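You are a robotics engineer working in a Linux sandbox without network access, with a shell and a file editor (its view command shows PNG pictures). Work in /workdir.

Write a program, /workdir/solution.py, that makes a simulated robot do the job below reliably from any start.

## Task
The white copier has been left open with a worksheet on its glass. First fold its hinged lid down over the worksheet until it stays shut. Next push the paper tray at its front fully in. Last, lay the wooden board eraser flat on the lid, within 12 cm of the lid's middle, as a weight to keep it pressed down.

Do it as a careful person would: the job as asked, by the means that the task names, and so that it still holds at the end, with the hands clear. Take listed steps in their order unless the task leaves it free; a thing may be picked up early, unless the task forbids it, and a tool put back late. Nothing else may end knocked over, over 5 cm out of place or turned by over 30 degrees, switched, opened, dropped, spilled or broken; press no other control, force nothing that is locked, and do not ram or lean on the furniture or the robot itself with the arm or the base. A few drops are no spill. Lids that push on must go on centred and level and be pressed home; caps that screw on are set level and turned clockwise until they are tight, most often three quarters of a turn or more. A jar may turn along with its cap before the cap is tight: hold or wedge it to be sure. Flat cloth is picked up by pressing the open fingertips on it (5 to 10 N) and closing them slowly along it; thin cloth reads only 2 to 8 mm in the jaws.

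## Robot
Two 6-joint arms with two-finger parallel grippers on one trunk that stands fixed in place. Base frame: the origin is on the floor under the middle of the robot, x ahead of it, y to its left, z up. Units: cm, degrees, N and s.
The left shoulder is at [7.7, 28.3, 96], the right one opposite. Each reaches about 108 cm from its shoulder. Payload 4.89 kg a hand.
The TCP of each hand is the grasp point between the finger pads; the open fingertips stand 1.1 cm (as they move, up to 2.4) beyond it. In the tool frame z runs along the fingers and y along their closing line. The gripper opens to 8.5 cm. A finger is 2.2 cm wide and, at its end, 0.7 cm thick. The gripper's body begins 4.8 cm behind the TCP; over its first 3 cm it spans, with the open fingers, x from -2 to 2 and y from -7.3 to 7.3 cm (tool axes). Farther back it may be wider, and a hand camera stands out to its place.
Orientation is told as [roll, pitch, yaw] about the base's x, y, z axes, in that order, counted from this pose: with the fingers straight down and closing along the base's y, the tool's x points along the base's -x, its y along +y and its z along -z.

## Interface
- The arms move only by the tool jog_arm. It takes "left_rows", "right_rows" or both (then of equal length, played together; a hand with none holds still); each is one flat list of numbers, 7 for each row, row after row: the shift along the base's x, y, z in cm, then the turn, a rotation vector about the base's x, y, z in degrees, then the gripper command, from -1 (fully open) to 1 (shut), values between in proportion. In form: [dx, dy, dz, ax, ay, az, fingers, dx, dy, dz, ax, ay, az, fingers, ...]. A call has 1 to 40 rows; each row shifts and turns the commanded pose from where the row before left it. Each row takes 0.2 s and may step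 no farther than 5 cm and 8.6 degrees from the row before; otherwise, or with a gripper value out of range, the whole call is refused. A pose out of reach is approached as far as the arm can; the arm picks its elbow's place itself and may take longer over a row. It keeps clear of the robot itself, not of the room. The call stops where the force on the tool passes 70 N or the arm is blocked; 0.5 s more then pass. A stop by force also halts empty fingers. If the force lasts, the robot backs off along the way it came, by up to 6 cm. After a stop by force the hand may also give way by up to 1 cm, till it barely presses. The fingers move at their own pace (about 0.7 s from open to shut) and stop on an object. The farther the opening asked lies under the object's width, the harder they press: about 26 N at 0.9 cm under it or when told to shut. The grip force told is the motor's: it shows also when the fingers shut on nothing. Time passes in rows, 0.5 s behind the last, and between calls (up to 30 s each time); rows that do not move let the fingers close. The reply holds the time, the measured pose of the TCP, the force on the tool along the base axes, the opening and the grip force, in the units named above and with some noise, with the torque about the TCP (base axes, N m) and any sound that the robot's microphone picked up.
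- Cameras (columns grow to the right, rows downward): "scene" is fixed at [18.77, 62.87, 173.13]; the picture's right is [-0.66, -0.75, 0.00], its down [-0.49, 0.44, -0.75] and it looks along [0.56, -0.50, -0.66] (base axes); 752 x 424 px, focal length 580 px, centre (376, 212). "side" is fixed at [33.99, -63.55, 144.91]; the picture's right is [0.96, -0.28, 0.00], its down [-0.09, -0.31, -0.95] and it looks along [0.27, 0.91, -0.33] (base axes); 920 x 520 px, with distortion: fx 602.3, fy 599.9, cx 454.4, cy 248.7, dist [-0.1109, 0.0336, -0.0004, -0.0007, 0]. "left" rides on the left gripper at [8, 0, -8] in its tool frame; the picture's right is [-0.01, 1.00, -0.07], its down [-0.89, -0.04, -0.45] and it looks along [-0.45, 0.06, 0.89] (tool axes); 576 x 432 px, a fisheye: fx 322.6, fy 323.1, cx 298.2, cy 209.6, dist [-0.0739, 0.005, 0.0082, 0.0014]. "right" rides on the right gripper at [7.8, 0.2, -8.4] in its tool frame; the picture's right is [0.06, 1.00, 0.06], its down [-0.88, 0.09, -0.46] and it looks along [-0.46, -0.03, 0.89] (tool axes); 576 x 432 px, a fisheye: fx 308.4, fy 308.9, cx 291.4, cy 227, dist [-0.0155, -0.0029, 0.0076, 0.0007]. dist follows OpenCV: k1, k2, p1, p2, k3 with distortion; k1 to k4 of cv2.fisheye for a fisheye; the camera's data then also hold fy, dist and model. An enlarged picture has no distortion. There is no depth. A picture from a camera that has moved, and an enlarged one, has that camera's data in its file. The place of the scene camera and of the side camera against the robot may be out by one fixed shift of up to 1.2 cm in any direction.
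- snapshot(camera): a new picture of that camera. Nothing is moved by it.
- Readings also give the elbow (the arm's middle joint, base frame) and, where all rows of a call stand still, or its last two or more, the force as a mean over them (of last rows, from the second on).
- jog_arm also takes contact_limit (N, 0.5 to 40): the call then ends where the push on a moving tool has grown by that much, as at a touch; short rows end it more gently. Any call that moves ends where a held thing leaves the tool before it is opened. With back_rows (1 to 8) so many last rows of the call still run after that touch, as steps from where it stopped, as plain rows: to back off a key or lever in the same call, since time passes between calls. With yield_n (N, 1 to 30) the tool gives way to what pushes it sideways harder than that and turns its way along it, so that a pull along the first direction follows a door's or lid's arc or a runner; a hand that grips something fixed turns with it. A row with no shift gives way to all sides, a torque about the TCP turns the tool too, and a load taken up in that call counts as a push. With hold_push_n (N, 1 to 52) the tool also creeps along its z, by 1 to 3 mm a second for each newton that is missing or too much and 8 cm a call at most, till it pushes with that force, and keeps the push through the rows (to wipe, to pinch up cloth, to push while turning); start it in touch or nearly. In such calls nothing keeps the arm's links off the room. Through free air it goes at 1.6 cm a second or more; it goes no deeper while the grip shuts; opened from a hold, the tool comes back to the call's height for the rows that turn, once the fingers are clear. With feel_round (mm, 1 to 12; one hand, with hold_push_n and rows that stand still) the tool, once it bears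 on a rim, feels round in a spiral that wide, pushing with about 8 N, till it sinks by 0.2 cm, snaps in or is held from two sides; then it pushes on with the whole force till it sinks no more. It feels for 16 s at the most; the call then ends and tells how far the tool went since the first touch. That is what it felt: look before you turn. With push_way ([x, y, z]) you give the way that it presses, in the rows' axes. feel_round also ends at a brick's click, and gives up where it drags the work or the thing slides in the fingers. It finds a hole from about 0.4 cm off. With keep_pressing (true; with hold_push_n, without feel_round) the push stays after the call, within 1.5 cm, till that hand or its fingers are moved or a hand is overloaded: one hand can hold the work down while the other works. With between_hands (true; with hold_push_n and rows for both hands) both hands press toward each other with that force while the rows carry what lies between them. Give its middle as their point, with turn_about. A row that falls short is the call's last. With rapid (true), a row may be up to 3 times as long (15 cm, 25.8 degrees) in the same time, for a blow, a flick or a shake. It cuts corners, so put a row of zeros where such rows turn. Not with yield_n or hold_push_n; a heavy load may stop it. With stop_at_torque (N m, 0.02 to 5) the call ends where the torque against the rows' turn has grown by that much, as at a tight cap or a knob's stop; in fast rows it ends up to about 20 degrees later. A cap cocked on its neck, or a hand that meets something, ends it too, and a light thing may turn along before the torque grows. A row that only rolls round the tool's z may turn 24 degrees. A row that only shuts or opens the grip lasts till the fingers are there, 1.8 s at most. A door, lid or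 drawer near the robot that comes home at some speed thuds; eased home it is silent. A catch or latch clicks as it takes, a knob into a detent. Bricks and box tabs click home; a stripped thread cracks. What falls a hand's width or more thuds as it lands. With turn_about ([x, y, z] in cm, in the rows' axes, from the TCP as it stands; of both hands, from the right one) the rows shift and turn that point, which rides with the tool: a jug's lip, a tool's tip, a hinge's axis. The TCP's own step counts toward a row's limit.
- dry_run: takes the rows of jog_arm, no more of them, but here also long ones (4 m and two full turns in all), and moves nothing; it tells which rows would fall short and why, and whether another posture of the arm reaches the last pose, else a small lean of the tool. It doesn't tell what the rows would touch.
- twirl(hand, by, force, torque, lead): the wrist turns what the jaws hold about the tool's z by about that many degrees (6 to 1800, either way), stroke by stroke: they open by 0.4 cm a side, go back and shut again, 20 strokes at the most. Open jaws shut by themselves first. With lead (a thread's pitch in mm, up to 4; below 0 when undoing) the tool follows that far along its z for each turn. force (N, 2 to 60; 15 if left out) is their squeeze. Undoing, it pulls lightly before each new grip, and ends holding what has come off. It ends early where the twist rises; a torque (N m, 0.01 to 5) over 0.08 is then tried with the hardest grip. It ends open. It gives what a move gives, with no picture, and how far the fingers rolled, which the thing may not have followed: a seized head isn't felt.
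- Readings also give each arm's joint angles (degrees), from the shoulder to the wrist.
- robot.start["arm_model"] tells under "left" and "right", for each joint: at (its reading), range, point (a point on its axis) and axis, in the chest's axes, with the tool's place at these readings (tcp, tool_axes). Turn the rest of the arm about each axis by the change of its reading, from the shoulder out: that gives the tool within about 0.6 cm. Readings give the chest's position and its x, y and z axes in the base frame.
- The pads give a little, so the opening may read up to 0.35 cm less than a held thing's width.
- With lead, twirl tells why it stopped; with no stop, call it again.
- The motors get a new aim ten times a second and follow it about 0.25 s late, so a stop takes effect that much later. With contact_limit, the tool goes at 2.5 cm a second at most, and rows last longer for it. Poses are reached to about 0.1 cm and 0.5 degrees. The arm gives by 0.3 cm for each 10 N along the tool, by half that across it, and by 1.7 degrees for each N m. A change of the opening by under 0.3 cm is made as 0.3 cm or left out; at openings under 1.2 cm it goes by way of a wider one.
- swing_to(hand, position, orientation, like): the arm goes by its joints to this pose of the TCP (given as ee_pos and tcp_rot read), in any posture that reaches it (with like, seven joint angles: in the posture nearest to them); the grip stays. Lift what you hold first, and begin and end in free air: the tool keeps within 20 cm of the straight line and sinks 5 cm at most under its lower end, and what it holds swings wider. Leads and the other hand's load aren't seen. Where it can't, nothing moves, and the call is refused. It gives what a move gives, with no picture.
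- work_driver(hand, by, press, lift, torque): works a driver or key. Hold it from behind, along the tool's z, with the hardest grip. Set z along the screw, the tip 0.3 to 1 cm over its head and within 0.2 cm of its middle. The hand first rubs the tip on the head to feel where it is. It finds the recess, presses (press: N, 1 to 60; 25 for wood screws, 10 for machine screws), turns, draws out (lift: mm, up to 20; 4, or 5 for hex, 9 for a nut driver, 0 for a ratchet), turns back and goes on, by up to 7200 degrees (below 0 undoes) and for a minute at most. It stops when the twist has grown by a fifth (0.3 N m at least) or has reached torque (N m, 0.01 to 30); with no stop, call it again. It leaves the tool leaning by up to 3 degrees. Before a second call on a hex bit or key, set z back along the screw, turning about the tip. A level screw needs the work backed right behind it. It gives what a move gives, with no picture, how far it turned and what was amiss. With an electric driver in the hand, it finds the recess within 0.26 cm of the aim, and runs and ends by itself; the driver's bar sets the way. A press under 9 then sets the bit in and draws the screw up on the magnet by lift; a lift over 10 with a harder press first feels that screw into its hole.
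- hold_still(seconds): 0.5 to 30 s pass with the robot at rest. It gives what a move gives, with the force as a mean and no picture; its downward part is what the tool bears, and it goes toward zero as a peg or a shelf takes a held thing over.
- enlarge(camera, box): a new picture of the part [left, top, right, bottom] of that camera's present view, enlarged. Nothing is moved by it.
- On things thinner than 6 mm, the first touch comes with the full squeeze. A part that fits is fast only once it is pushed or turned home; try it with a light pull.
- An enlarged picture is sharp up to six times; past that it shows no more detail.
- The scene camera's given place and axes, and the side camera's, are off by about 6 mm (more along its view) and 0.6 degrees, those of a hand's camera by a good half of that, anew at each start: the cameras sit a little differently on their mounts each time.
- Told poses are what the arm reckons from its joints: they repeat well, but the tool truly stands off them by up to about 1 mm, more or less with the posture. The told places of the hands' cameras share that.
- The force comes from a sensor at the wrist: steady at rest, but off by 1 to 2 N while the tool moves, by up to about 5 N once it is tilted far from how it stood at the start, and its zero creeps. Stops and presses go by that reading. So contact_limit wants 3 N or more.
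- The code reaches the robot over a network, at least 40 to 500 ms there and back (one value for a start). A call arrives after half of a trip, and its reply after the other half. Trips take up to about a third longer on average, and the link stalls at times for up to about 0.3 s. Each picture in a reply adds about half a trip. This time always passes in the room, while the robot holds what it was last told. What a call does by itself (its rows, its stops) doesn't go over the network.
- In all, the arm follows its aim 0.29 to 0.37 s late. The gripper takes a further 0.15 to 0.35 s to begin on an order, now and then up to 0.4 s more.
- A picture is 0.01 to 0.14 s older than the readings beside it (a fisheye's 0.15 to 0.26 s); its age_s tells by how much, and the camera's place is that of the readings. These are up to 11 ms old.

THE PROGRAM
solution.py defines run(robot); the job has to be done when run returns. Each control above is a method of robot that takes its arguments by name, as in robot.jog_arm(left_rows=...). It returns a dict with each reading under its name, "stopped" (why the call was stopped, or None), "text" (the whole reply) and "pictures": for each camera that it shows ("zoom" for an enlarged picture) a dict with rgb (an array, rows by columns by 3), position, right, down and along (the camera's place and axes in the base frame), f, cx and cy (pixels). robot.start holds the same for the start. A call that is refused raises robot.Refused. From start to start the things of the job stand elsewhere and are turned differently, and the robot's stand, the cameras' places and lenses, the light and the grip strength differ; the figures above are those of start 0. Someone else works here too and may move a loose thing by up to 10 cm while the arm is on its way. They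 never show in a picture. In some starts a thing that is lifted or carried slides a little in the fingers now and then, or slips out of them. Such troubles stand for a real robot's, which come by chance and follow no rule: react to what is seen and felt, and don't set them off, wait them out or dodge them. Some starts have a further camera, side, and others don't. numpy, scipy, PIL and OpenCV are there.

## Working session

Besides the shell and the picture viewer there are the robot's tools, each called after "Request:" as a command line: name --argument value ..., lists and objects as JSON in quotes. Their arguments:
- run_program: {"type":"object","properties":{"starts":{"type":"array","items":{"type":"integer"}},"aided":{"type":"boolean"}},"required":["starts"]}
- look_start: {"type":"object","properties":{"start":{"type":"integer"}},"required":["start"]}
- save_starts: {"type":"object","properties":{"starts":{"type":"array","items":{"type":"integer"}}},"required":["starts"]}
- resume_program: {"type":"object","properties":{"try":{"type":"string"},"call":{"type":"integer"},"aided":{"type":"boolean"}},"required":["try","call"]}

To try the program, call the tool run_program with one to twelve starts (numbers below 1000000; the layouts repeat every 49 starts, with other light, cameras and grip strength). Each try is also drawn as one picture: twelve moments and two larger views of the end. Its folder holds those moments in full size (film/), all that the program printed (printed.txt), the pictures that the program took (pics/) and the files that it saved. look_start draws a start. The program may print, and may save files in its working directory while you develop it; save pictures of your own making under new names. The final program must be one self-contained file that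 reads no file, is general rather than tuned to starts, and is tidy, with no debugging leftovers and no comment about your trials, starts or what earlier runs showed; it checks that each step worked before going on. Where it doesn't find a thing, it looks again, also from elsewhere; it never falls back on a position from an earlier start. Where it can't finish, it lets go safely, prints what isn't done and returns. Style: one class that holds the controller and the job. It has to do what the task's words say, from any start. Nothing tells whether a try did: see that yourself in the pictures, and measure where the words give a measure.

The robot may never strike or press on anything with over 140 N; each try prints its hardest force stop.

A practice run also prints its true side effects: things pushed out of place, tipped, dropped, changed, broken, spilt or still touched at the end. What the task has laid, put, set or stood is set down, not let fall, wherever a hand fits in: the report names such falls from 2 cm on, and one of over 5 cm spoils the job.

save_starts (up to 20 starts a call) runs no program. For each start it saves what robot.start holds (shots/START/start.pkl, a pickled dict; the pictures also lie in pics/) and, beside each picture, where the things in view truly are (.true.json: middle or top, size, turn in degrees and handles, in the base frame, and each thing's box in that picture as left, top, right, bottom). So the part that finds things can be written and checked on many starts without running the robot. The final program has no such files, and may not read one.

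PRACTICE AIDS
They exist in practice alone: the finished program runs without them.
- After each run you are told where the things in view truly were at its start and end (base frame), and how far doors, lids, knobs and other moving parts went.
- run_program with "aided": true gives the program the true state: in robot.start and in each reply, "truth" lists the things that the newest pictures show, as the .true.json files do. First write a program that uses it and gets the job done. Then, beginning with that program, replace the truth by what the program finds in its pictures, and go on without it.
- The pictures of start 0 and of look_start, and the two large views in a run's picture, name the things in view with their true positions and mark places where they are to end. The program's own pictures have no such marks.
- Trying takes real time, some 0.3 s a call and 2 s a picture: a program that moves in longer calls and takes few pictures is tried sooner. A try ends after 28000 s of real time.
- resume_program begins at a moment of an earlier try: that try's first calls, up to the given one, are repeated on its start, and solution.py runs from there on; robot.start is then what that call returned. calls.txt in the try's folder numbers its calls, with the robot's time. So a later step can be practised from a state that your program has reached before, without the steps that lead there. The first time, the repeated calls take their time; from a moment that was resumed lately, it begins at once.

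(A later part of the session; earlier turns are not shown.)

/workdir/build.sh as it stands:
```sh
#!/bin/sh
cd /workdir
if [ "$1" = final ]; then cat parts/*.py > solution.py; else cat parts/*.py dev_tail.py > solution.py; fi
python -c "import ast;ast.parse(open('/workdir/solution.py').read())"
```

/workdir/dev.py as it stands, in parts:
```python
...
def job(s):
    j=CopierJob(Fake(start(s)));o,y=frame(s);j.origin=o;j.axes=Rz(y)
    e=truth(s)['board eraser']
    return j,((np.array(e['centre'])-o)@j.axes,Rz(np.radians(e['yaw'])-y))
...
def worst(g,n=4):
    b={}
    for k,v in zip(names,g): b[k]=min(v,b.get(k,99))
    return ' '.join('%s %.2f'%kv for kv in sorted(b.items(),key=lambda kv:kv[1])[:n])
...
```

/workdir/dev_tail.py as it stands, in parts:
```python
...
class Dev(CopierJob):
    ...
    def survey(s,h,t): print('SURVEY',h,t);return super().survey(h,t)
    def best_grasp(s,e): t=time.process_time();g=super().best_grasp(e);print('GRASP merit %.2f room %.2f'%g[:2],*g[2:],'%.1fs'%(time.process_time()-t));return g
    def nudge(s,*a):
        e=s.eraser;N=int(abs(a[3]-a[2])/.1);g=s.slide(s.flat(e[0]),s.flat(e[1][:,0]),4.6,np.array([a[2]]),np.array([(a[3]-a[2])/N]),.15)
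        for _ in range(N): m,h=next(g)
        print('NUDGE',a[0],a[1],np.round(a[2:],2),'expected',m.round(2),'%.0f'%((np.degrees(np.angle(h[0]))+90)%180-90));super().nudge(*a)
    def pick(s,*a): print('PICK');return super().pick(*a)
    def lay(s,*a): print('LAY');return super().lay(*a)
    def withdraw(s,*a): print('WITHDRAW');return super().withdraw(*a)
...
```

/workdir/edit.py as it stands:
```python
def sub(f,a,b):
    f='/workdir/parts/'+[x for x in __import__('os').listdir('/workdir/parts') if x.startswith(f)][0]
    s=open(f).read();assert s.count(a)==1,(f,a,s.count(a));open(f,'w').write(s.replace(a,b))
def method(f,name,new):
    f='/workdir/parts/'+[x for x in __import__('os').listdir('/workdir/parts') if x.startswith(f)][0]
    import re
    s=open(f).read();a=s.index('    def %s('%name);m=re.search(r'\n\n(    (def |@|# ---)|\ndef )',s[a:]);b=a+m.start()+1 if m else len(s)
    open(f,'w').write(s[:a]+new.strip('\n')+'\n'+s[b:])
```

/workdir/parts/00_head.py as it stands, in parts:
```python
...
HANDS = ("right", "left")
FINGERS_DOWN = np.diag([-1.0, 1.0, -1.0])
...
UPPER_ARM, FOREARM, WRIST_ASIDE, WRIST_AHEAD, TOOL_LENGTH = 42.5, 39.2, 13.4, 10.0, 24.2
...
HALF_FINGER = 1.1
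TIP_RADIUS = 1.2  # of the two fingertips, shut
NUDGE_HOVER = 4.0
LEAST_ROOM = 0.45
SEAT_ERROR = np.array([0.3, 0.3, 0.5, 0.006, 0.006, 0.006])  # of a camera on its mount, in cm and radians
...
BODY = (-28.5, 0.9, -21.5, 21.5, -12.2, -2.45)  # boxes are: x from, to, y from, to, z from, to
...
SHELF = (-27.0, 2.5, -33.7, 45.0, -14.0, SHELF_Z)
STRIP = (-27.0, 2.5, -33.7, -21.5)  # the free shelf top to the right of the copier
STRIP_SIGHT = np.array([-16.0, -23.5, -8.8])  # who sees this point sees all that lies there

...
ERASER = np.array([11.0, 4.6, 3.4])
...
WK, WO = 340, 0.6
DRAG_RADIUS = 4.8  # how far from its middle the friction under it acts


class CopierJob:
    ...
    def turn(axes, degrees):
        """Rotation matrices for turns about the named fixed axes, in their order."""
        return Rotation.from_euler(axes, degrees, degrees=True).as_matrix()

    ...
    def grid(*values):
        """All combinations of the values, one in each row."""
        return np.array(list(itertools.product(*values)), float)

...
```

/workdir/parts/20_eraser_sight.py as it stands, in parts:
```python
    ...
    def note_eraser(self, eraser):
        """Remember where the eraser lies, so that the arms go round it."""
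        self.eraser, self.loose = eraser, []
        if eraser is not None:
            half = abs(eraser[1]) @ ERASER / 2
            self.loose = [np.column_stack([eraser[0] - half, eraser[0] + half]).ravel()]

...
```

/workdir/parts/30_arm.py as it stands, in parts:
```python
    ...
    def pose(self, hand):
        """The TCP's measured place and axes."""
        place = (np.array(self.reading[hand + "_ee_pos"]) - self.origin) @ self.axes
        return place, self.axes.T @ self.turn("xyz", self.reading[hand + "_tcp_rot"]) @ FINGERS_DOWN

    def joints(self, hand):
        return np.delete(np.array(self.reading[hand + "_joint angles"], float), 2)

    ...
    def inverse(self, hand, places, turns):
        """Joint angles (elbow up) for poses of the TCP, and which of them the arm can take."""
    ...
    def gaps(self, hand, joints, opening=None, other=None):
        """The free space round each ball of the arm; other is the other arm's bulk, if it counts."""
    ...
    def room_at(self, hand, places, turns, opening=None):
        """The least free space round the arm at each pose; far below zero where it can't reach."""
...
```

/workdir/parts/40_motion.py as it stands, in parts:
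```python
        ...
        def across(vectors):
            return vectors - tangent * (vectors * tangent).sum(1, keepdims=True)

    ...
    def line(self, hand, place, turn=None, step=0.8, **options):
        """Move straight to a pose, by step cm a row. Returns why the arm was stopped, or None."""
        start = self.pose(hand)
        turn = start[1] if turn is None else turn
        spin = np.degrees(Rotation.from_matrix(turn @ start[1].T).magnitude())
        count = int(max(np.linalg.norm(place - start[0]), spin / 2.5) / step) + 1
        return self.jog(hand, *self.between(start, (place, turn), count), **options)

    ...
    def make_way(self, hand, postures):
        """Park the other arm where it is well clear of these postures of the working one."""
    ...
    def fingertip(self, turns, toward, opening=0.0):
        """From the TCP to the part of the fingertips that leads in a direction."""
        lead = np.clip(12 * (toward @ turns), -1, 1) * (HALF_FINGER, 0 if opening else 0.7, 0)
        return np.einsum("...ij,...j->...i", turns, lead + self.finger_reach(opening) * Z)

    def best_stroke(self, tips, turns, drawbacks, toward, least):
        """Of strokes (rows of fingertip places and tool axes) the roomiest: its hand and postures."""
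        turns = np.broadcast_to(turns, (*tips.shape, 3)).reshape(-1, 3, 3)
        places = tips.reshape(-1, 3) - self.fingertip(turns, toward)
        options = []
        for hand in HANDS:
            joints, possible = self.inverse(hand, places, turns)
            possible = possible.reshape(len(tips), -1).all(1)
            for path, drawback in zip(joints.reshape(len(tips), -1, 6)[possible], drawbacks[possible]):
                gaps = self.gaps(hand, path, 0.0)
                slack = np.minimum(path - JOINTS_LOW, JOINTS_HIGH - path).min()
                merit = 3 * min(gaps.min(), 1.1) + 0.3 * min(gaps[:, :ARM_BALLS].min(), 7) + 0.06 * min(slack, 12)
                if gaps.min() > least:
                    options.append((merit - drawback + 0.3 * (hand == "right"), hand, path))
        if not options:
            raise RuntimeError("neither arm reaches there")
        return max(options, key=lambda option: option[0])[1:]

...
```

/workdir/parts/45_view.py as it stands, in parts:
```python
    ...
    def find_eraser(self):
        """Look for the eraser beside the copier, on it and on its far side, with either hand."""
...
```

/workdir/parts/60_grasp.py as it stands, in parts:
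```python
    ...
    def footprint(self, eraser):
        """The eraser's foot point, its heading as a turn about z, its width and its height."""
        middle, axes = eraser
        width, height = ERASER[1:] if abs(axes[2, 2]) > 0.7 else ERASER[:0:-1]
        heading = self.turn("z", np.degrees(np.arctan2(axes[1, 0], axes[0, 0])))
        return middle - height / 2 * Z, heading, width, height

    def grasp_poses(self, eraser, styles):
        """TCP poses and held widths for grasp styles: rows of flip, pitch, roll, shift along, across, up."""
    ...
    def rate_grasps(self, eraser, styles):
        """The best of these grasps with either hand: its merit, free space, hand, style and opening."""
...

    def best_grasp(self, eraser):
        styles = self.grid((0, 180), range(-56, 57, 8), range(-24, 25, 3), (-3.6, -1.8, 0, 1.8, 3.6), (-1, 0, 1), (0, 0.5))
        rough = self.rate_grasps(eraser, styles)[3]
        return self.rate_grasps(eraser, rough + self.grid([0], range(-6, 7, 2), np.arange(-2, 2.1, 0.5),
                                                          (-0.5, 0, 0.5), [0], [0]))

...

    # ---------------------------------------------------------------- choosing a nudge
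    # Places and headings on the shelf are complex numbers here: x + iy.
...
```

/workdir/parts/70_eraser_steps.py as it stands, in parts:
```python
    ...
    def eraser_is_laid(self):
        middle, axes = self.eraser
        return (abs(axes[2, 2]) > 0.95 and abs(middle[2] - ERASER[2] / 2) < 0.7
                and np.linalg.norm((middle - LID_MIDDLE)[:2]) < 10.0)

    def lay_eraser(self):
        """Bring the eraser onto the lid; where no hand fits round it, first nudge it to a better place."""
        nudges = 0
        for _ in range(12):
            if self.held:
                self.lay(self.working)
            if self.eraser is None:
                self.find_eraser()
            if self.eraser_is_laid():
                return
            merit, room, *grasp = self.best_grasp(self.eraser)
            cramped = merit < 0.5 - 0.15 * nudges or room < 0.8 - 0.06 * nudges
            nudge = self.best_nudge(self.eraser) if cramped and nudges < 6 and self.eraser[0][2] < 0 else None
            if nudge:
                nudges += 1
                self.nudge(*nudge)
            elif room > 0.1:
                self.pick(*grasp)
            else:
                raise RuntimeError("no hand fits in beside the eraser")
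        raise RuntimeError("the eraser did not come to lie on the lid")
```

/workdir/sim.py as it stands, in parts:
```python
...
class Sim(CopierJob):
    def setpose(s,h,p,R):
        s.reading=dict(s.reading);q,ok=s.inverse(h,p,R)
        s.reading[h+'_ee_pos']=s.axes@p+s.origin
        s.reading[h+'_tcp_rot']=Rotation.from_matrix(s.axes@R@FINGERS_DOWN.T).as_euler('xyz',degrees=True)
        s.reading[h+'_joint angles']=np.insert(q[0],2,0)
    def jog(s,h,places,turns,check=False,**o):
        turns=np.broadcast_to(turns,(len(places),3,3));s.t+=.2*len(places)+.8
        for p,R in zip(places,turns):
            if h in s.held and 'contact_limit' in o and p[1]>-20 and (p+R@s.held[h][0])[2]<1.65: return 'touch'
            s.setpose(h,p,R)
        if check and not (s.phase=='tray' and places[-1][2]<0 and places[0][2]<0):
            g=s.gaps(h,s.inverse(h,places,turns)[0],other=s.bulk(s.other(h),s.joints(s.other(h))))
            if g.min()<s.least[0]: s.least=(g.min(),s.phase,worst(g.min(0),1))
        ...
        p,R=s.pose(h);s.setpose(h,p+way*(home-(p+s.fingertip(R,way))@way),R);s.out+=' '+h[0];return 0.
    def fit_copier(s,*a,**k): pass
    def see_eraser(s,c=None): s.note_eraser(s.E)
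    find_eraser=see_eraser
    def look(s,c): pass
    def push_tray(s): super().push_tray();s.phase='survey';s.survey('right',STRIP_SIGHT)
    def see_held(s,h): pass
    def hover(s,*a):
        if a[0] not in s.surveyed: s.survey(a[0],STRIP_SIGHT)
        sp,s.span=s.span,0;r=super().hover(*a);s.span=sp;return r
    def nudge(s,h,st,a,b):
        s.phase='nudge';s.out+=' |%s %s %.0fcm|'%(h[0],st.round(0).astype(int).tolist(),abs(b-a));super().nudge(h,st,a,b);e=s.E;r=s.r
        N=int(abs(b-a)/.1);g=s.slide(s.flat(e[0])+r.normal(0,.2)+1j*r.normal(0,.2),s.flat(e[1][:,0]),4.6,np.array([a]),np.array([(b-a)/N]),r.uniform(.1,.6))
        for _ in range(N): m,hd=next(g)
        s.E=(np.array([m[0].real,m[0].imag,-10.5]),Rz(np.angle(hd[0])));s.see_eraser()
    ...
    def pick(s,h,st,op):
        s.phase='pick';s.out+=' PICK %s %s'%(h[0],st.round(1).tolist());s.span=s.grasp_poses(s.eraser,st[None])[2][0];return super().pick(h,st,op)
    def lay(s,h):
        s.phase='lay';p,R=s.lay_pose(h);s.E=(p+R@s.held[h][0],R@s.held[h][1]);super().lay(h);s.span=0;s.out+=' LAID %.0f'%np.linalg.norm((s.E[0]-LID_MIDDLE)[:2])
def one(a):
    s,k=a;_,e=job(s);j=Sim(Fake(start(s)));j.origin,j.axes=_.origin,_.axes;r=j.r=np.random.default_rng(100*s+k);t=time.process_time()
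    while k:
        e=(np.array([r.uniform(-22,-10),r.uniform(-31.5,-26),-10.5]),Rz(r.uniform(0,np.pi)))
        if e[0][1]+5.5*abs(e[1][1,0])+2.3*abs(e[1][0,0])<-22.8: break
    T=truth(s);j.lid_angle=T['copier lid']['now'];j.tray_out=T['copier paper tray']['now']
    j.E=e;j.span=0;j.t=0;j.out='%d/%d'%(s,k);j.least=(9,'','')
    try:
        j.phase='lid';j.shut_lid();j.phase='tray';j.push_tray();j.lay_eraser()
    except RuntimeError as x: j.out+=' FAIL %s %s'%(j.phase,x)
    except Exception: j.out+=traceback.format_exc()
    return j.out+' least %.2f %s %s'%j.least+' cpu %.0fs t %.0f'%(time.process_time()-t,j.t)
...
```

Request:
run_program --starts '[9,30,23,34]' --aided true

```text
start 9: the program ran to its end; ended at 153 s after 66 calls; force stops 0; side effects: none; picture: runs/020_start9/film.png
truly, at the start (base frame, cm): copier lid middle [92.2, 5.7, 102.0], turned to 47.8 degrees (shut 0.0, open 80.0); copier paper tray middle [71.4, 7.7, 80.8], slid to 11.47 (shut 0.0, open 22.0); board eraser middle [94.4, -21.8, 81.5], turned 7.0 degrees
truly, at the end (base frame, cm): copier lid middle [88.2, 5.2, 91.1], turned to -0.0 degrees (shut 0.0, open 80.0); copier paper tray middle [82.9, 8.9, 80.8], slid to 0.0 (shut 0.0, open 22.0); board eraser middle [94.3, -21.8, 81.5], turned 7.0 degrees
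truly, parts that move: copier lid turns from 0 (shut) to 80 (open) degrees: 47.8 at the start, -0 to 47.8 on the way, -0 at the end; copier paper tray slides from 0 (shut) to 220 (open) mm: 114.7 at the start, -0 to 114.7 on the way, 0 at the end; copier power key slides from 0 (shut) to 3 (open) mm: -0 at the start, -0 to -0 on the way, -0 at the end; copier copy key slides from 0 (shut) to 3 (open) mm: -0 at the start, -0 to -0 on the way, -0 at the end

start 30: the program ran to its end; ended at 187 s after 79 calls; force stops 0; side effects: none; picture: runs/020_start30/film.png
truly, at the start (base frame, cm): copier lid middle [92.6, -16.1, 102.9], turned to 48.3 degrees (shut 0.0, open 80.0); copier paper tray middle [73.3, -13.1, 81.6], slid to 10.0 (shut 0.0, open 22.0); board eraser middle [88.5, -39.0, 82.3], turned 13.0 degrees
truly, at the end (base frame, cm): copier lid middle [88.5, -16.4, 91.9], turned to -0.0 degrees (shut 0.0, open 80.0); copier paper tray middle [83.3, -12.5, 81.6], slid to 0.0 (shut 0.0, open 22.0); board eraser middle [88.6, -40.8, 82.3], turned 12.0 degrees
truly, parts that move: copier lid turns from 0 (shut) to 80 (open) degrees: 48.3 at the start, -0 to 48.3 on the way, -0 at the end; copier paper tray slides from 0 (shut) to 220 (open) mm: 100 at the start, -0 to 100 on the way, 0 at the end; copier power key slides from 0 (shut) to 3 (open) mm: -0 at the start, -0 to -0 on the way, -0 at the end; copier copy key slides from 0 (shut) to 3 (open) mm: -0 at the start, -0 to -0 on the way, -0 at the end

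start 23: the program ran to its end; ended at 202 s after 79 calls; force stops 0; side effects: none; picture: runs/020_start23/film.png
truly, at the start (base frame, cm): copier lid middle [92.8, -20.6, 103.2], turned to 51.9 degrees (shut 0.0, open 80.0); copier paper tray middle [73.9, -16.9, 81.2], slid to 9.05 (shut 0.0, open 22.0); board eraser middle [87.3, -47.4, 81.9], turned 7.0 degrees
truly, at the end (base frame, cm): copier lid middle [88.0, -20.8, 91.5], turned to -0.0 degrees (shut 0.0, open 80.0); copier paper tray middle [82.9, -16.7, 81.2], slid to 0.0 (shut 0.0, open 22.0); board eraser middle [87.3, -45.7, 81.9], turned 5.0 degrees
truly, parts that move: copier lid turns from 0 (shut) to 80 (open) degrees: 51.9 at the start, -0 to 51.9 on the way, -0 at the end; copier paper tray slides from 0 (shut) to 220 (open) mm: 90.5 at the start, -0 to 90.5 on the way, 0 at the end; copier power key slides from 0 (shut) to 3 (open) mm: -0 at the start, -0 to -0 on the way, -0 at the end; copier copy key slides from 0 (shut) to 3 (open) mm: -0 at the start, -0 to -0 on the way, -0 at the end

start 34: the program ran to its end; ended at 186 s after 84 calls; force stops 0; side effects: none; picture: runs/020_start34/film.png
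truly, at the start (base frame, cm): copier lid middle [81.0, -28.1, 102.4], turned to 54.4 degrees (shut 0.0, open 80.0); copier paper tray middle [60.5, -25.6, 80.1], slid to 10.0 (shut 0.0, open 22.0); board eraser middle [75.2, -51.9, 80.8], turned 15.0 degrees
truly, at the end (base frame, cm): copier lid middle [75.8, -28.6, 90.4], turned to -0.0 degrees (shut 0.0, open 80.0); copier paper tray middle [70.5, -24.8, 80.1], slid to 0.0 (shut 0.0, open 22.0); board eraser middle [75.3, -53.8, 80.8], turned 15.0 degrees
truly, parts that move: copier lid turns from 0 (shut) to 80 (open) degrees: 54.4 at the start, -0 to 54.4 on the way, -0 at the end; copier paper tray slides from 0 (shut) to 220 (open) mm: 100 at the start, -0 to 100 on the way, 0 at the end; copier power key slides from 0 (shut) to 3 (open) mm: -0 at the start, -0 to -0 on the way, -0 at the end; copier copy key slides from 0 (shut) to 3 (open) mm: -0 at the start, -0 to -0 on the way, -0 at the end
```

```bash
cd /workdir && for d in runs/020*; do echo $d; grep -E "^(DRAG|AFTER|ERASER|CRASH|TROUBLE|  REF)" $d/printed.txt | sed 's/ tilt 0//g'; done; grep -B3 -A1 DRAGGED runs/020_start34/printed.txt | cut -c1-180
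```

```text
runs/020_start23
ERASER [-15.97 -30.63 -10.47] 6  TRUE [-16.06 -30.84 -10.43] 5 0
DRAG right [-150.   -40.   -24.9] room 1.43 -3 -3.5 6
ERASER [-16.09 -30.73 -10.47] 5  TRUE [-16.06 -30.84 -10.43] 5 0
DRAGGED [-3.49 -0.06 -0.01] [ 1.99 -0.26  4.4 ]
ERASER [-19.54 -31.05 -10.5 ] 1  TRUE [-19.47 -31.14 -10.43] 1 0
AFTER  TRUE [-19.47 -31.14 -10.43] 1 0
DRAG right [  0.    0.  -24.3] room 1.22 0 3.5 10
ERASER [-19.38 -31.13 -10.5 ] 1  TRUE [-19.47 -31.14 -10.43] 1 0
DRAGGED [ 3.43  0.05 -0.02] [-2.7   0.18  9.  ]
ERASER [-15.95 -31.12 -10.5 ] 1  TRUE [-16.07 -31.14 -10.43] 0 0
AFTER  TRUE [-16.07 -31.14 -10.43] 0 0
DRAG right [ 60.  -20.  -24.9] room 1.05 0 2j 5
ERASER [-15.94 -31.03 -10.5 ] 1  TRUE [-16.07 -31.14 -10.43] 0 0
DRAGGED [-0.04  1.94  0.  ] [-0.16 -2.    4.9 ]
ERASER [-15.93 -29.12 -10.5 ] 3  TRUE [-16.01 -29.14 -10.43] 3 0
AFTER  TRUE [-16.01 -29.14 -10.43] 3 0
runs/020_start30
ERASER [-16.09 -26.9  -10.45] 8  TRUE [-16.05 -26.83 -10.45] 9 0
DRAG right [-120.   -20.   -24.9] room 0.96 -3 -3.5 6
ERASER [-16.1  -27.02 -10.46] 9  TRUE [-16.05 -26.83 -10.45] 9 0
DRAGGED [-3.44  0.03 -0.04] [ 0.63 -1.05  6.5 ]
ERASER [-19.42 -27.29 -10.5 ] 4  TRUE [-19.37 -27.11 -10.45] 4 0
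AFTER  TRUE [-19.37 -27.11 -10.45] 4 0
DRAG right [-120.   -10.   -24.9] room 0.92 0 3.5 10
ERASER [-19.42 -27.26 -10.5 ] 4  TRUE [-19.37 -27.11 -10.45] 4 0
DRAGGED [ 3.48  0.01 -0.02] [-4.27 -0.91 10.5 ]
ERASER [-15.97 -27.25 -10.5 ] 5  TRUE [-15.97 -27.14 -10.45] 5 0
AFTER  TRUE [-15.97 -27.14 -10.45] 5 0
DRAG right [ 60.  -10.  -24.9] room 0.89 0 (-0-2j) 5
ERASER [-15.91 -27.03 -10.5 ] 5  TRUE [-15.97 -27.14 -10.45] 5 0
DRAGGED [-0.04 -1.54 -0.02] [-1.1   1.48  7.4 ]
ERASER [-15.99 -28.5  -10.51] 8  TRUE [-16.07 -28.64 -10.45] 8 0
AFTER  TRUE [-16.07 -28.64 -10.45] 8 0
runs/020_start34
ERASER [-17.03 -27.48 -10.46] 10  TRUE [-16.95 -27.57 -10.34] 10 0
DRAG right [-150.  -40.  -30.] room 1.29 -3 -3.5 6
ERASER [-16.93 -27.44 -10.46] 10  TRUE [-16.95 -27.57 -10.34] 10 0
DRAGGED [-3.41  0.    0.01] [1.87 0.74 5.5 ]
ERASER [-20.32 -27.45 -10.49] 10  TRUE [-20.36 -27.57 -10.34] 10 0
AFTER  TRUE [-20.36 -27.57 -10.34] 10 0
DRAG right [-120.     0.   -27.3] room 1.20 0 3.5 10
ERASER [-20.42 -27.48 -10.48] 10  TRUE [-20.36 -27.57 -10.34] 10 0
DRAGGED [3.36 0.07 0.  ] [-4.06 -0.44  7.9 ]
ERASER [-17.02 -27.37 -10.49] 10  TRUE [-16.94 -27.48 -10.34] 10 0
AFTER  TRUE [-16.94 -27.48 -10.34] 10 0
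DRAG right [-120.   -20.   -28.5] room 1.61 0 (-0-2j) 5
ERASER [-16.98 -27.37 -10.48] 10  TRUE [-16.94 -27.48 -10.34] 10 0
DRAGGED [-0.01 -1.96 -0.01] [-0.79  2.38  4.2 ]
ERASER [-17.07 -29.33 -10.49] 10  TRUE [-17.02 -29.48 -10.34] 10 0
AFTER  TRUE [-17.02 -29.48 -10.34] 10 0
runs/020_start9
ERASER [-11.13 -31.6  -10.51] 0  TRUE [-10.92 -31.82 -10.52] 1 0
DRAG right [ 30.  -30.  -20.1] room 0.96 -3 -3.5 6
ERASER [-11.09 -31.81 -10.51] 1  TRUE [-10.92 -31.82 -10.52] 1 0
DRAGGED [-3.46 -0.05  0.  ] [ 2.9  -2.02  3.6 ]
ERASER [-14.47 -31.85 -10.5 ] 1  TRUE [-14.34 -31.85 -10.52] 1 0
AFTER  TRUE [-14.34 -31.85 -10.52] 1 0
DRAG right [-150.   -30.   -20.1] room 0.59 0 3.5 10
ERASER [-14.43 -31.72 -10.5 ] 1  TRUE [-14.34 -31.85 -10.52] 1 0
DRAGGED [ 3.34  0.02 -0.02] [-3.24 -1.16 10.4 ]
ERASER [-11.02 -31.69 -10.5 ] 1  TRUE [-11.02 -31.8  -10.52] 1 0
AFTER  TRUE [-11.02 -31.8  -10.52] 1 0
DRAG right [-150.   -30.   -21.3] room -0.01 0 2j 5
ERASER [-16.93 -27.44 -10.46] 10 tilt 0  TRUE [-16.95 -27.57 -10.34] 10 tilt 0 0
  116.2 r 27 [-21.12 -28.17  -6.19] F [-1.   0.7 -0.1] op 0.0 gap 1.38 4 stopped in row 20 (right hand): the force on the tool changed by as mu
  121.0 r 18 [-24.53 -28.16  -6.18] F [1.9 0.7 5.5] op 0.0 gap 2.02 
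DRAGGED [-3.41  0.    0.01] [1.87 0.74 5.5 ]
  122.8 r 4 [-24.64 -28.18  -3.52] F [-1.8  0.9 -1.7] op 0.0 gap 2.04 
--
ERASER [-20.42 -27.48 -10.48] 10 tilt 0  TRUE [-20.36 -27.57 -10.34] 10 tilt 0 0
  145.7 r 28 [-20.3  -27.46  -6.34] F [-0.  -0.3  0.9] op 0.0 gap 1.61 4 stopped in row 25 (right hand): the force on the tool changed by as mu
  150.3 r 18 [-16.94 -27.38  -6.34] F [-4.1 -0.4  7.9] op 0.0 gap 1.56 
DRAGGED [3.36 0.07 0.  ] [-4.06 -0.44  7.9 ]
  152.2 r 4 [-16.85 -27.33  -3.8 ] F [-0.3 -0.3 -0.1] op 0.0 gap 1.41 
--
ERASER [-16.98 -27.37 -10.48] 10 tilt 0  TRUE [-16.94 -27.48 -10.34] 10 tilt 0 0
  166.2 r 27 [-17.61 -27.41  -6.16] F [-0.6  0.1  0. ] op 0.0 gap 1.69 4 stopped in row 21 (right hand): the force on the tool changed by as mu
  170.9 r 18 [-17.62 -29.36  -6.17] F [-0.8  2.4  4.2] op 0.0 gap 0.07 
DRAGGED [-0.01 -1.96 -0.01] [-0.79  2.38  4.2 ]
  172.7 r 4 [-17.69 -29.45  -3.42] F [-0.6 -0.  -0.5] op 0.0 gap 0.06 
```

```bash
cd /workdir && cat > t.py <<'EOF'
from dev import *
from multiprocessing import Pool
np.set_printoptions(precision=1,suppress=True,linewidth=200)
def one(s):
    j,e=job(s);j.lid_angle=0;o='%2d'%s;W=[]
    styles=j.grid((0,180),range(-64,65,8),range(-24,25,3),(-3.6,0,3.6),[0],[0])
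    for a in (-90,-60,-40,-25,-15,-8,0,8,15,25,40,60):
        R=[]
        for x,y in j.grid((-23.5,-20,-15,-10),(-28.6,-29.8,-31,-32)):
            E=(np.array([x,y,-10.5]),j.turn('z',a));R.append((j.rate_grasps(E,styles),(x,y,a),E))
        g,p,E=max(R,key=lambda r:r[0][0]);g=j.best_grasp(E);o+=' %5.2f'%g[0];W.append((g,p,E))
    g,p,E=min(W,key=lambda r:r[0][0])
    P,T,_=j.grasp_poses(E,g[3][None]);q=j.inverse(g[2],P,T)[0]
    return o+'  %s r%.2f %s %s %s'%(np.array(p),g[1],g[2][0],g[3][:4],worst(j.gaps(g[2],q,g[4])[0],3))
for o in Pool(2).map(one,(5,8,9,10,13,16,17,20,22,23,24,30,32,35,6,0,4)): print(o)
EOF
export OMP_NUM_THREADS=1; time python t.py
```

```text
 5  1.28  1.31  1.35  1.21  1.07  0.88  0.68  0.69  0.84  1.01  1.29  1.28  [-23.5 -28.6   0. ] r1.45 r [  0.  -44.   -8.5  -4.1] cap 1.45 cpl 1.58 bump 1.88
 8  0.98  1.17  1.22  0.91  0.62  0.54  0.25  0.28  0.32  0.81  1.17  1.16  [-23.5 -28.6   0. ] r0.87 r [  0.  -38.  -12.   -4.1] bump 0.87 cpl 1.02 cap 1.28
 9  0.98  1.09  1.18  1.21  1.25  1.31  1.33  1.31  1.28  1.18  1.04  0.68  [-23.5 -32.   60. ] r1.89 l [  0.   4. -22.   0.] tip 1.89 blk 2.00 pad 2.58
10  1.26  1.24  1.26  1.08  0.76  0.63  0.44  0.43  0.58  1.01  1.24  1.22  [-23.5 -32.    8. ] r0.72 r [  0.    6.  -15.   -1.3] bump 0.72 cap 0.76 cpl 1.40
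13  1.27  1.24  1.26  1.09  0.76  0.63  0.46  0.45  0.59  1.03  1.24  1.22  [-23.5 -32.    8. ] r0.74 r [  0.    6.  -15.   -1.3] bump 0.75 cap 0.78 cpl 1.40
16  1.25  1.24  1.27  0.86  0.74  0.49  0.38  0.40  0.53  0.96  1.18  1.20  [-23.5 -32.    0. ] r0.67 r [  0.   -6.  -15.   -1.3] bump 0.67 cap 0.76 cpl 1.36
17  1.20  1.15  1.24  0.96  0.62  0.47  0.31  0.34  0.36  0.86  1.17  1.15  [-23.5 -28.6   0. ] r0.93 r [  0.  -38.  -12.   -4.1] bump 0.97 cpl 1.02 cap 1.47
20  1.19  1.11  1.19  0.82  0.56  0.32  0.16  0.20  0.33  0.75  1.15  1.11  [-23.5 -28.6   0. ] r0.77 r [  0.  -36.  -12.   -4.1] bump 0.77 cpl 0.86 cap 1.34
22  1.47  1.44  1.44  1.41  1.38  1.37  1.35  1.26  1.25  1.32  1.41  1.44  [-23.5 -32.   15. ] r1.81 r [  0.  -2. -11.   0.] cap 1.81 cpl 2.14 tip 2.17
23  1.28  1.29  1.32  1.18  1.01  0.79  0.61  0.53  0.78  0.98  1.29  1.26  [-23.5 -31.    8. ] r1.24 r [  0.  -22.  -17.5  -3.6] cap 1.26 bump 1.38 tip 2.00
24  0.10  0.95  1.13  1.17  1.20  1.22  1.26  1.24  1.19  1.06  0.56  0.05  [-23.5 -32.   60. ] r0.70 r [  0.   30.  -17.5  -3.1] fore 0.70 blk 0.74 bump 1.00
30  1.27  1.28  1.31  1.14  0.87  0.69  0.52  0.58  0.70  1.04  1.28  1.26  [-23.5 -32.    0. ] r1.20 r [  0.  -28.  -17.   -3.6] bump 1.27 cap 1.31 tip 2.00
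32  0.93  1.15  1.21  0.85  0.58  0.48  0.17  0.21  0.34  0.68  1.11  1.14  [-23.5 -28.6   0. ] r0.78 r [  0.  -36.  -12.   -4.1] bump 0.79 cpl 0.86 cap 1.25
35  1.50  1.47  1.40  1.42  1.43  1.43  1.43  1.42  1.43  1.43  1.48  1.50  [-23.5 -32.  -40. ] r2.06 l [  0.  -10.   -6.5  -0.5] tip 2.06 cam 2.07 cpl 2.37
 6  1.50  1.50  1.49  1.50  1.50  1.50  1.49  1.49  1.49  1.49  1.50  1.50  [-10. -31.  15.] r2.45 l [ 0.  -8.  -2.5  0. ] tip 2.45 cpl 2.64 pad 3.34
 0  1.50  1.36  1.47  1.46  1.46  1.45  1.44  1.42  1.43  1.43  1.48  1.50  [-23.5 -32.  -60. ] r1.84 r [180.  -16.    2.5   0. ] tip 1.84 cap 2.05 blk 2.15
 4  1.38  1.44  1.44  1.37  1.32  1.25  1.17  1.16  1.19  1.28  1.43  1.38  [-23.5 -32.    8. ] r1.60 r [  0.   -4.  -12.   -0.5] cap 1.60 cpl 1.98 tip 2.13
real	1m10.830s
user	2m11.959s
sys	0m3.777s
```

```bash
cd /workdir && cp -r parts parts_nudge && python - <<'EOF'
from edit import *
f='parts/60_grasp.py';s=open(f).read();s=s[:s.index('    # ---------------------------------------------------------------- choosing a nudge')]
s+='''    # ---------------------------------------------------------------- choosing a drag

    def better_places(self, eraser, merit):
        """Shifts along the shelf after which the eraser is easier to grasp, with their merits, the best first."""
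        middle, axes = eraser
        styles = self.grid((0, 180), range(-60, 61, 6), range(-21, 22, 3), (-4, -1.3, 1.3, 4), [0], [0])
        options = []
        for goal in self.grid((-23.5, -22, -20, -17, -14, -11), (-28.6, -29.8, -31, -32), middle[2:]):
            edges = np.maximum(SHELF[0:4:2] - goal[:2] + (5, 3), 0).sum()
            if goal[1] + abs(axes[1]) @ ERASER / 2 < BODY[2] - 1:
                worth = min(self.rate_grasps((goal, axes), styles)[0], 1.2)
                options.append((worth - 0.08 * edges - 0.01 * np.linalg.norm(goal - middle), goal - middle))
        return sorted((option for option in options if option[0] > merit + 0.05), key=lambda option: -option[0])

    def drag_poses(self, eraser, styles, shift):
        """TCP poses with the shut fingertips on the shifted eraser; a style is spin, pitch, wrist's y, along, across."""
        foot, heading, _, height = self.footprint(eraser)
        spots = foot + height * Z + shift + styles[:, 3:] @ heading.T[:2]
        lean = np.degrees(np.arcsin(np.clip((spots[:, 1] - styles[:, 2]) / (TOOL_LENGTH + 2), -1, 1)))
        turns = self.turn("zxy", np.column_stack(np.broadcast_arrays(styles[:, 0], lean, styles[:, 1]))) @ FINGERS_DOWN
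        return spots - self.fingertip(turns, -Z), turns

    def best_drag(self, eraser, merit):
        """The most useful drag that a hand has room for, as hand, style and shift. None if there is none."""
        foot, heading = self.footprint(eraser)[:2]
        styles = self.grid(range(-150, 181, 30), range(-60, 21, 10), (-32, -30, *np.arange(-28.5, -18, 0.8)),
                           (-4, -2, 0, 2, 4), (-1, 0, 1))
        places, best = self.better_places(eraser, merit), (0.0, None)
        for hand in HANDS:
            at_start = self.room_at(hand, *self.drag_poses(eraser, styles, 0), 0.0)
            for (worth, shift), part in itertools.product(places, (1, 0.4)):
                gain = part * (worth - max(merit, min(worth, 0) - 0.5)) * (1 if hand in self.surveyed else 0.8)
                if gain < best[0]:
                    continue
                spots = foot + styles[:, 3:] @ heading.T[:2]
                borne = (np.minimum(spots, spots + part * shift)[:, :2] > np.add(SHELF[0:4:2], 1)).all(1)
                fitting, room = (values[borne & (at_start > LEAST_ROOM)] for values in (styles, at_start))
                for way in (part * shift, part * shift / 2, DRAG_HOVER * Z, part * shift + DRAG_HOVER * Z):
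                    if len(room):
                        room = np.minimum(room, self.room_at(hand, *self.drag_poses(eraser, fitting, way), 0.0))
                        fitting, room = fitting[room > LEAST_ROOM], room[room > LEAST_ROOM]
                scores = gain * (0.4 + np.minimum(room, 1.2) / 2 - ((fitting[:, [1, 3, 4]] / (150, 12, 3)) ** 2).sum(1))
                if scores.max(initial=0) > best[0]:
                    best = scores.max(), (hand, fitting[scores.argmax()], part * shift)
        return best[1]
'''
open(f,'w').write(s)
method('70','nudge','''
    def drag(self, hand, style, shift):
        """Rest the shut fingertips on the eraser and slide it along the shelf."""
        ways = np.linspace(0 * shift, shift, int(np.linalg.norm(shift) / 0.35) + 2)
        places, turns = self.drag_poses(self.eraser, style[None], ways)
        if not self.hover(hand, places[0] + DRAG_HOVER * Z, turns[0], 0.0):
            return
        touched = self.line(hand, places[0] - Z, turns[0], step=0.2, contact_limit=4)
        higher = (self.pose(hand)[0] - places[0]) * Z
        if touched and higher[2] < 0.7:
            rows = np.maximum(np.arange(-5, len(ways)), 0)
            self.jog(hand, places[rows] + higher, turns[rows], hold_push_n=DRAG_PRESS, push_way=[0, 0, -1])
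        self.shift(hand, DRAG_HOVER * Z, contact_limit=15)
        self.see_eraser([self.look(hand)])
''')
method('70','lay_eraser','''
    def lay_eraser(self):
        """Bring the eraser onto the lid; where no hand fits round it, first drag it to a better place."""
        drags = 0
        for _ in range(12):
            if self.held:
                self.lay(self.working)
            if self.eraser is None:
                self.find_eraser()
            if self.eraser_is_laid():
                return
            merit, room, *grasp = self.best_grasp(self.eraser)
            cramped = merit < 0.55 - 0.2 * drags or room < 0.85 - 0.1 * drags
            drag = self.best_drag(self.eraser, merit) if cramped and self.eraser[0][2] < 0 else None
            if drag:
                drags += 1
                self.drag(*drag)
            elif room > 0.1:
                self.pick(*grasp)
            else:
                raise RuntimeError("no hand fits in beside the eraser")
        raise RuntimeError("the eraser did not come to lie on the lid")
''')
sub('00','TIP_RADIUS = 1.2  # of the two fingertips, shut\nNUDGE_HOVER = 4.0\n','DRAG_HOVER, DRAG_PRESS = 3.0, 7.0\n')
sub('00','DRAG_RADIUS = 4.8  # how far from its middle the friction under it acts\n','')
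sub('00','STRIP = (-27.0, 2.5, -33.7, -21.5)  # the free shelf top to the right of the copier\n','')
s=open('sim.py').read()
a=s.index('    def fit_copier');b=s.index('    def best_grasp')
s=s[:a]+'''    def fit_copier(s,*a,**k): pass
    def see_eraser(s,c=None,trusted=0): s.note_eraser(s.E)
    def see_lid(s,v): return 0.
    see_tray=see_lid
    def look(s,c): return {}
    def see_held(s,h): pass
    def survey(s,*a): p,s.phase=s.phase,'survey';r=super().survey(*a);s.phase=p;return r
    def hover(s,*a):
        sp,s.span=s.span,0;r=super().hover(*a);s.span=sp;return r
    def drag(s,h,st,sh):
        s.phase='drag';s.out+=' |%s %s|'%(h[0],st.round(0).astype(int).tolist());s.floor=s.drag_poses(s.eraser,st[None],0)[0][0,2];super().drag(h,st,sh);e=s.E;r=s.r;s.floor=-99
        s.E=(e[0]+sh+r.normal(0,.15,3)*(1,1,0),Rz(r.normal(0,.01)*np.linalg.norm(sh))@e[1]);s.see_eraser()
'''+s[b:]
s=s.replace("            s.setpose(h,p,R)\n","            if o.get('contact_limit')==4 and p[2]<s.floor: return 'touch'\n            s.setpose(h,p,R)\n")
s=s.replace("j.lay_eraser()","j.lay_eraser();j.phase='home';j.withdraw()").replace("r.uniform(-22,-10),r.uniform(-31.5,-26)","r.uniform(-22,-7),r.uniform(-31.8,-25)").replace("<-22.8","<-22.3")
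open('sim.py','w').write(s)
EOF
export OMP_NUM_THREADS=1; time python sim.py "(5,6,9,10,12,20,21,22,23,24,30,32)"
```

```text
5/0 r r (-11.5 -29.1 -2) m-0.78 r-0.12 |r [60, 0, -23, 0, 0]| (-23.4 -29.9 3) m0.54 r1.65 PICK r [0.0, -42.0, -16.0, -4.1, 0.0, 0.0] LAID 0 least 1.46 pick bump 1.46 cpu 7s t 117
6/0 l r (-11.5 -26.8 -16) m0.19 r1.19 |l [-90, 0, -30, 0, 0]| (-11.1 -29.8 -16) m1.42 r2.20 PICK l [0.0, -12.0, 7.5, 0.5, 0.0, 0.0] LAID 0 least 1.84 pick tip 1.84 cpu 7s t 117
9/0 l r (-11.1 -31.8 1) m-2.93 r-0.78 |r [0, -30, -20, -2, 0]| (-22.0 -32.2 4) m1.28 r2.18 PICK l [0.0, -32.0, -9.0, -1.3, 0.0, 0.0] LAID 0 least 1.00 drag cpl 1.00 cpu 8s t 133
10/0 r r (-12.0 -29.7 -3) m-0.79 r-0.00 |r [60, -10, -23, 0, 0]| (-23.5 -29.9 10) m0.40 r1.18 PICK r [0.0, 22.0, 18.0, 4.1, 0.0, 0.0] LAID 0 least 1.18 pick cpl 1.18 cpu 7s t 115
12/0 l r (-15.6 -26.3 6) m-1.77 r-0.36 |r [120, -20, -27, -4, 0]| (-19.9 -29.9 8) m1.23 r1.69 PICK l [0.0, -34.0, -3.5, 0.0, 0.0, 0.0] LAID 0 least 1.38 drag cap 1.38 cpu 7s t 127
20/0 r r (-16.9 -27.8 -14) m-1.87 r-0.46 |r [60, -10, -23, 0, 0]| (-23.3 -29.7 -13) m0.23 r1.08 PICK r [180.0, 58.0, 5.0, 4.1, 1.0, 0.0] LAID 0 least 0.89 drag bump 0.89 cpu 7s t 107
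21/0 r r (-9.1 -29.2 -89) m0.41 r1.83 |r [-120, -30, -28, 0, 0]| (-16.8 -30.1 86) m1.32 r1.91 PICK r [180.0, -8.0, 9.0, 0.5, 0.0, 0.0] LAID 2 least 1.58 lay cap 1.87 cpu 6s t 117
22/0 r l (-13.1 -27.6 -8) m-1.01 r-0.17 |r [60, -10, -26, 0, 0]| (-17.2 -30.9 -6) m1.20 r1.46 PICK r [0.0, -26.0, -4.0, 0.0, 0.0, 0.0] LAID 0 least 1.44 drag bump 1.44 cpu 5s t 114
23/0 r r (-15.8 -30.8 5) m0.40 r0.59 PICK r [0.0, -2.0, -12.0, -1.3, 0.0, 0.0] LAID 0 least 0.59 pick cpl 0.59 cpu 6s t 90
24/0 r r (-18.1 -28.6 43) m-1.60 r-0.12 |r [30, -10, -18, -4, -1]| (-23.6 -28.7 41) m0.52 r2.16 PICK l [0.0, -20.0, -20.0, -1.8, 1.0, 0.0] LAID 0 least 0.42 lay cpl 3.19 cpu 7s t 124
30/0 r r (-15.9 -26.9 9) m-2.65 r-0.98 |r [120, -10, -24, 0, 0]| (-19.9 -31.1 6) m0.39 r0.55 PICK r [0.0, 6.0, -12.0, 0.0, 0.0, 0.0] LAID 0 least 0.55 pick cpl 0.55 cpu 7s t 119
32/0 r r (-13.6 -28.3 6) m-2.21 r-0.78 |r [90, -10, -23, -2, 0]| (-23.5 -31.9 11) m0.10 r0.51 PICK r [0.0, 16.0, -15.5, -2.3, 0.0, 0.0] LAID 4 least 0.51 pick cpl 0.51 cpu 8s t 113
real	0m42.747s
user	1m21.240s
sys	0m1.292s
```

```bash
cd /workdir && python - <<'EOF'
from edit import *
sub('60','''        styles = self.grid((0, 180), range(-60, 61, 6), range(-21, 22, 3), (-4, -1.3, 1.3, 4), [0], [0])
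        options = []
''','''        options = []
''')
sub('60','self.rate_grasps((goal, axes), styles)[0]','self.best_grasp((goal, axes))[0]')
sub('60','(-23.5, -22, -20, -17, -14, -11)','(-23.5, -21, -17, -12)')
sub('70','''        joints, possible = self.inverse(hand, places, turns)
''','''        joints, possible = self.inverse(hand, places, turns)
        self.make_way(hand, joints[possible])
''')
EOF
export OMP_NUM_THREADS=1; time python sim.py "range(36)" "[0,1,2]" > v/sim.txt; cat > summ.py <<'EOF'
import re,sys
L=open('v/sim.txt').read().split('\n');n=0
for l in L:
    m=re.search(r'least (\S+)',l);g=re.findall(r' m(\S+) r',l)
    if l and (not m or 'FAIL' in l or float(m[1])<.6 or float(g[-1])<.1 or l.count('|')>2): print(l[:330]);n+=1
print(n,'of',len(L),sum('|' in l for l in L),'dragged')
EOF
python summ.py
```

```text
20/0 r r (-16.9 -27.8 -14) m-1.87 r-0.46 (-23.5 -28.6 -14) m0.23 r1.01 (-23.5 -29.8 -14) m0.47 r1.16 (-23.5 -31.0 -14) m0.42 r1.16 (-23.5 -32.0 -14) m0.47 r1.17 (-21.0 -28.6 -14) m-1.35 r-0.24 (-21.0 -29.8 -14) m-0.51 r0.15 (-21.0 -31.0 -14) m-0.03 r0.34 (-21.0 -32.0 -14) m0.24 r0.54 (-17.0 -28.6 -14) m-1.54 r-0.25 (-17.0 -29.8 
23/0 r r (-15.8 -30.8 5) m0.40 r0.59 (-23.5 -28.6 5) m0.60 r1.33 (-23.5 -29.8 5) m0.52 r1.49 (-23.5 -31.0 5) m0.53 r0.69 (-23.5 -32.0 5) m0.61 r0.85 (-21.0 -28.6 5) m-0.96 r-0.10 (-21.0 -29.8 5) m-0.14 r0.32 (-21.0 -31.0 5) m0.47 r0.66 (-21.0 -32.0 5) m0.57 r0.84 (-17.0 -28.6 5) m-1.09 r-0.17 (-17.0 -29.8 5) m-0.25 r0.21 (-17.0 
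24/0 r r (-18.1 -28.6 43) m-1.60 r-0.12 (-23.5 -28.6 43) m0.50 r1.80 (-23.5 -29.8 43) m0.38 r1.82 (-23.5 -31.0 43) m0.07 r2.00 (-23.5 -32.0 43) m-0.36 r0.67 (-21.0 -28.6 43) m-0.12 r1.97 (-21.0 -29.8 43) m-1.04 r0.11 (-21.0 -31.0 43) m-0.83 r0.42 (-21.0 -32.0 43) m-0.91 r0.43 (-17.0 -28.6 43) m-2.21 r-0.62 (-17.0 -29.8 43) m-2.0
26/0 r l (-16.6 -27.2 22) m0.91 r1.20 PICK r [0.0, -18.0, -0.5, -3.6, 0.0, 0.0] LAID 0 least 0.43 lay cap 1.07 cpu 4s t 102
32/0 r r (-13.6 -28.3 6) m-2.21 r-0.78 (-23.5 -28.6 6) m0.18 r0.92 (-23.5 -29.8 6) m0.17 r1.25 (-23.5 -31.0 6) m0.03 r1.09 (-23.5 -32.0 6) m0.00 r1.21 (-21.0 -28.6 6) m-1.79 r-0.47 (-21.0 -29.8 6) m-1.05 r-0.08 (-21.0 -31.0 6) m-0.42 r0.19 (-21.0 -32.0 6) m-0.18 r0.40 (-17.0 -28.6 6) m-1.84 r-0.58 (-17.0 -29.8 6) m-1.09 r-0.09 (
24/1 r r (-12.8 -31.4 26) m-4.04 r-0.88 (-23.5 -28.6 26) m1.03 r2.03 (-23.5 -29.8 26) m0.93 r1.97 (-23.5 -31.0 26) m0.73 r1.88 (-23.5 -32.0 26) m0.51 r1.87 (-21.0 -28.6 26) m0.67 r1.95 (-21.0 -29.8 26) m0.45 r2.11 (-21.0 -31.0 26) m0.27 r2.05 (-21.0 -32.0 26) m-0.06 r1.97 (-17.0 -28.6 26) m-2.89 r-0.85 (-17.0 -29.8 26) m-2.80 r-
8/2 r r (-7.0 -29.0 17) m-1.57 r-0.25 (-23.5 -28.6 17) m0.38 r1.21 (-23.5 -29.8 17) m0.30 r1.18 (-23.5 -31.0 17) m0.25 r0.53 (-23.5 -32.0 17) m0.43 r0.74 (-21.0 -28.6 17) m-1.01 r0.06 (-21.0 -29.8 17) m-0.16 r0.37 (-21.0 -31.0 17) m0.19 r0.49 (-21.0 -32.0 17) m0.37 r0.70 (-17.0 -28.6 17) m-1.27 r-0.15 (-17.0 -29.8 17) m-0.18 r0.
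13/2 r r (-19.8 -30.7 11) m0.32 r0.50 (-23.5 -28.6 11) m0.50 r1.34 (-23.5 -29.8 11) m0.40 r1.26 (-23.5 -31.0 11) m0.38 r0.58 (-23.5 -32.0 11) m0.50 r0.78 (-21.0 -28.6 11) m-1.23 r-0.10 (-21.0 -29.8 11) m-0.22 r0.33 (-21.0 -31.0 11) m0.37 r0.56 (-21.0 -32.0 11) m0.44 r0.73 (-17.0 -28.6 11) m-1.19 r-0.27 (-17.0 -29.8 11) m-0.21 r0
24/2 r r (-14.2 -28.3 17) m-3.82 r-1.38 (-23.5 -28.6 17) m1.19 r2.14 (-23.5 -29.8 17) m1.17 r2.11 (-23.5 -31.0 17) m1.09 r2.07 (-23.5 -32.0 17) m0.98 r2.02 (-21.0 -28.6 17) m0.92 r2.14 (-21.0 -29.8 17) m0.93 r2.05 (-21.0 -31.0 17) m0.84 r1.96 (-21.0 -32.0 17) m0.65 r1.91 (-17.0 -28.6 17) m-1.17 r0.46 (-17.0 -29.8 17) m-0.20 r1.0
9 of 109 36 dragged
real	6m12.018s
user	12m0.430s
sys	0m11.387s
```

```bash
cd /workdir && python - <<'EOF'
s=open('sim.py').read()
s=s.replace("    def best_grasp(s,e):","    def better_places(s,*a): o=s.out;r=super().better_places(*a);s.out=o;return r\n    def best_grasp(s,e):")
open('sim.py','w').write(s)
s=open('dev_tail.py').read()
a=s.index('    def nudge');b=s.index('    def pick')
s=s[:a]+"    def drag(s,*a): print('DRAG',*a);super().drag(*a)\n    def better_places(s,*a): s.quiet=1;r=super().better_places(*a);s.quiet=0;return r\n    quiet=0\n"+s[b:]
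s=s.replace("g=super().best_grasp(e);print(","g=super().best_grasp(e);s.quiet or print(")
open('dev_tail.py','w').write(s)
import re
t=re.sub(r' \((-23.5|-21.0|-17.0|-12.0) (-28.6|-29.8|-31.0|-32.0) \S+\) m\S+ r\S+','',open('v/sim.txt').read());open('v/sim.txt','w').write(t)
EOF
python summ.py; ./build.sh
```

```text
20/0 r r (-16.9 -27.8 -14) m-1.87 r-0.46 |r [60, -10, -23, 0, 0]| (-23.3 -29.7 -13) m0.23 r1.08 |r [30, 0, -21, -2, 0]| PICK r [180.0, 62.0, 1.5, 4.1, 0.0, 0.0] LAID 2 least 0.89 drag bump 0.89 cpu 13s t 127
23/0 r r (-15.8 -30.8 5) m0.40 r0.59 PICK r [0.0, -2.0, -12.0, -1.3, 0.0, 0.0] LAID 0 least 0.59 pick cpl 0.59 cpu 10s t 90
24/0 r r (-18.1 -28.6 43) m-1.60 r-0.12 |r [30, -10, -18, -4, -1]| (-23.6 -28.7 41) m0.52 r2.16 PICK l [0.0, -20.0, -20.0, -1.8, 1.0, 0.0] LAID 0 least 0.42 lay cpl 3.19 cpu 11s t 124
26/0 r l (-16.6 -27.2 22) m0.91 r1.20 PICK r [0.0, -18.0, -0.5, -3.6, 0.0, 0.0] LAID 0 least 0.43 lay cap 1.07 cpu 4s t 102
32/0 r r (-13.6 -28.3 6) m-2.21 r-0.78 |r [90, -10, -23, -2, 0]| (-21.0 -30.9 10) m-0.59 r0.24 |r [120, -40, -23, -2, 0]| (-23.7 -28.5 11) m0.33 r1.05 PICK r [0.0, -20.0, -17.0, -4.1, 0.0, 0.0] LAID 0 least 0.95 drag bump 0.95 cpu 14s t 124
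16/1 r r (-20.5 -29.1 -8) m-0.92 r-0.14 |r [-120, -20, -24, 0, 0]| PICK r [180.0, 52.0, 5.0, 4.1, 0.0, 0.0] LAID 0 least 1.09 pick cpl 1.09 cpu 9s t 118
24/1 r r (-12.8 -31.4 26) m-4.04 r-0.88 |r [0, -30, -20, -2, 1]| (-23.2 -30.7 23) m0.88 r1.95 PICK l [0.0, -34.0, -18.0, -1.3, 0.0, 0.0] LAID 0 least 0.38 survey cpl 0.38 cpu 11s t 130
13/2 r r (-19.8 -30.7 11) m0.32 r0.50 PICK r [0.0, 10.0, -11.0, -1.3, 0.0, 0.0] FAIL pick the right arm has no clear way least 2.72 tray tip 2.72 cpu 11s t 55
24/2 r r (-14.2 -28.3 17) m-3.82 r-1.38 |r [30, -10, -19, -4, -1]| (-20.9 -29.7 16) m0.94 r2.06 PICK l [0.0, -44.0, -11.5, -3.1, 0.0, 0.0] LAID 0 least 0.34 drag cpl 0.34 cpu 11s t 124
9 of 109 36 dragged
```

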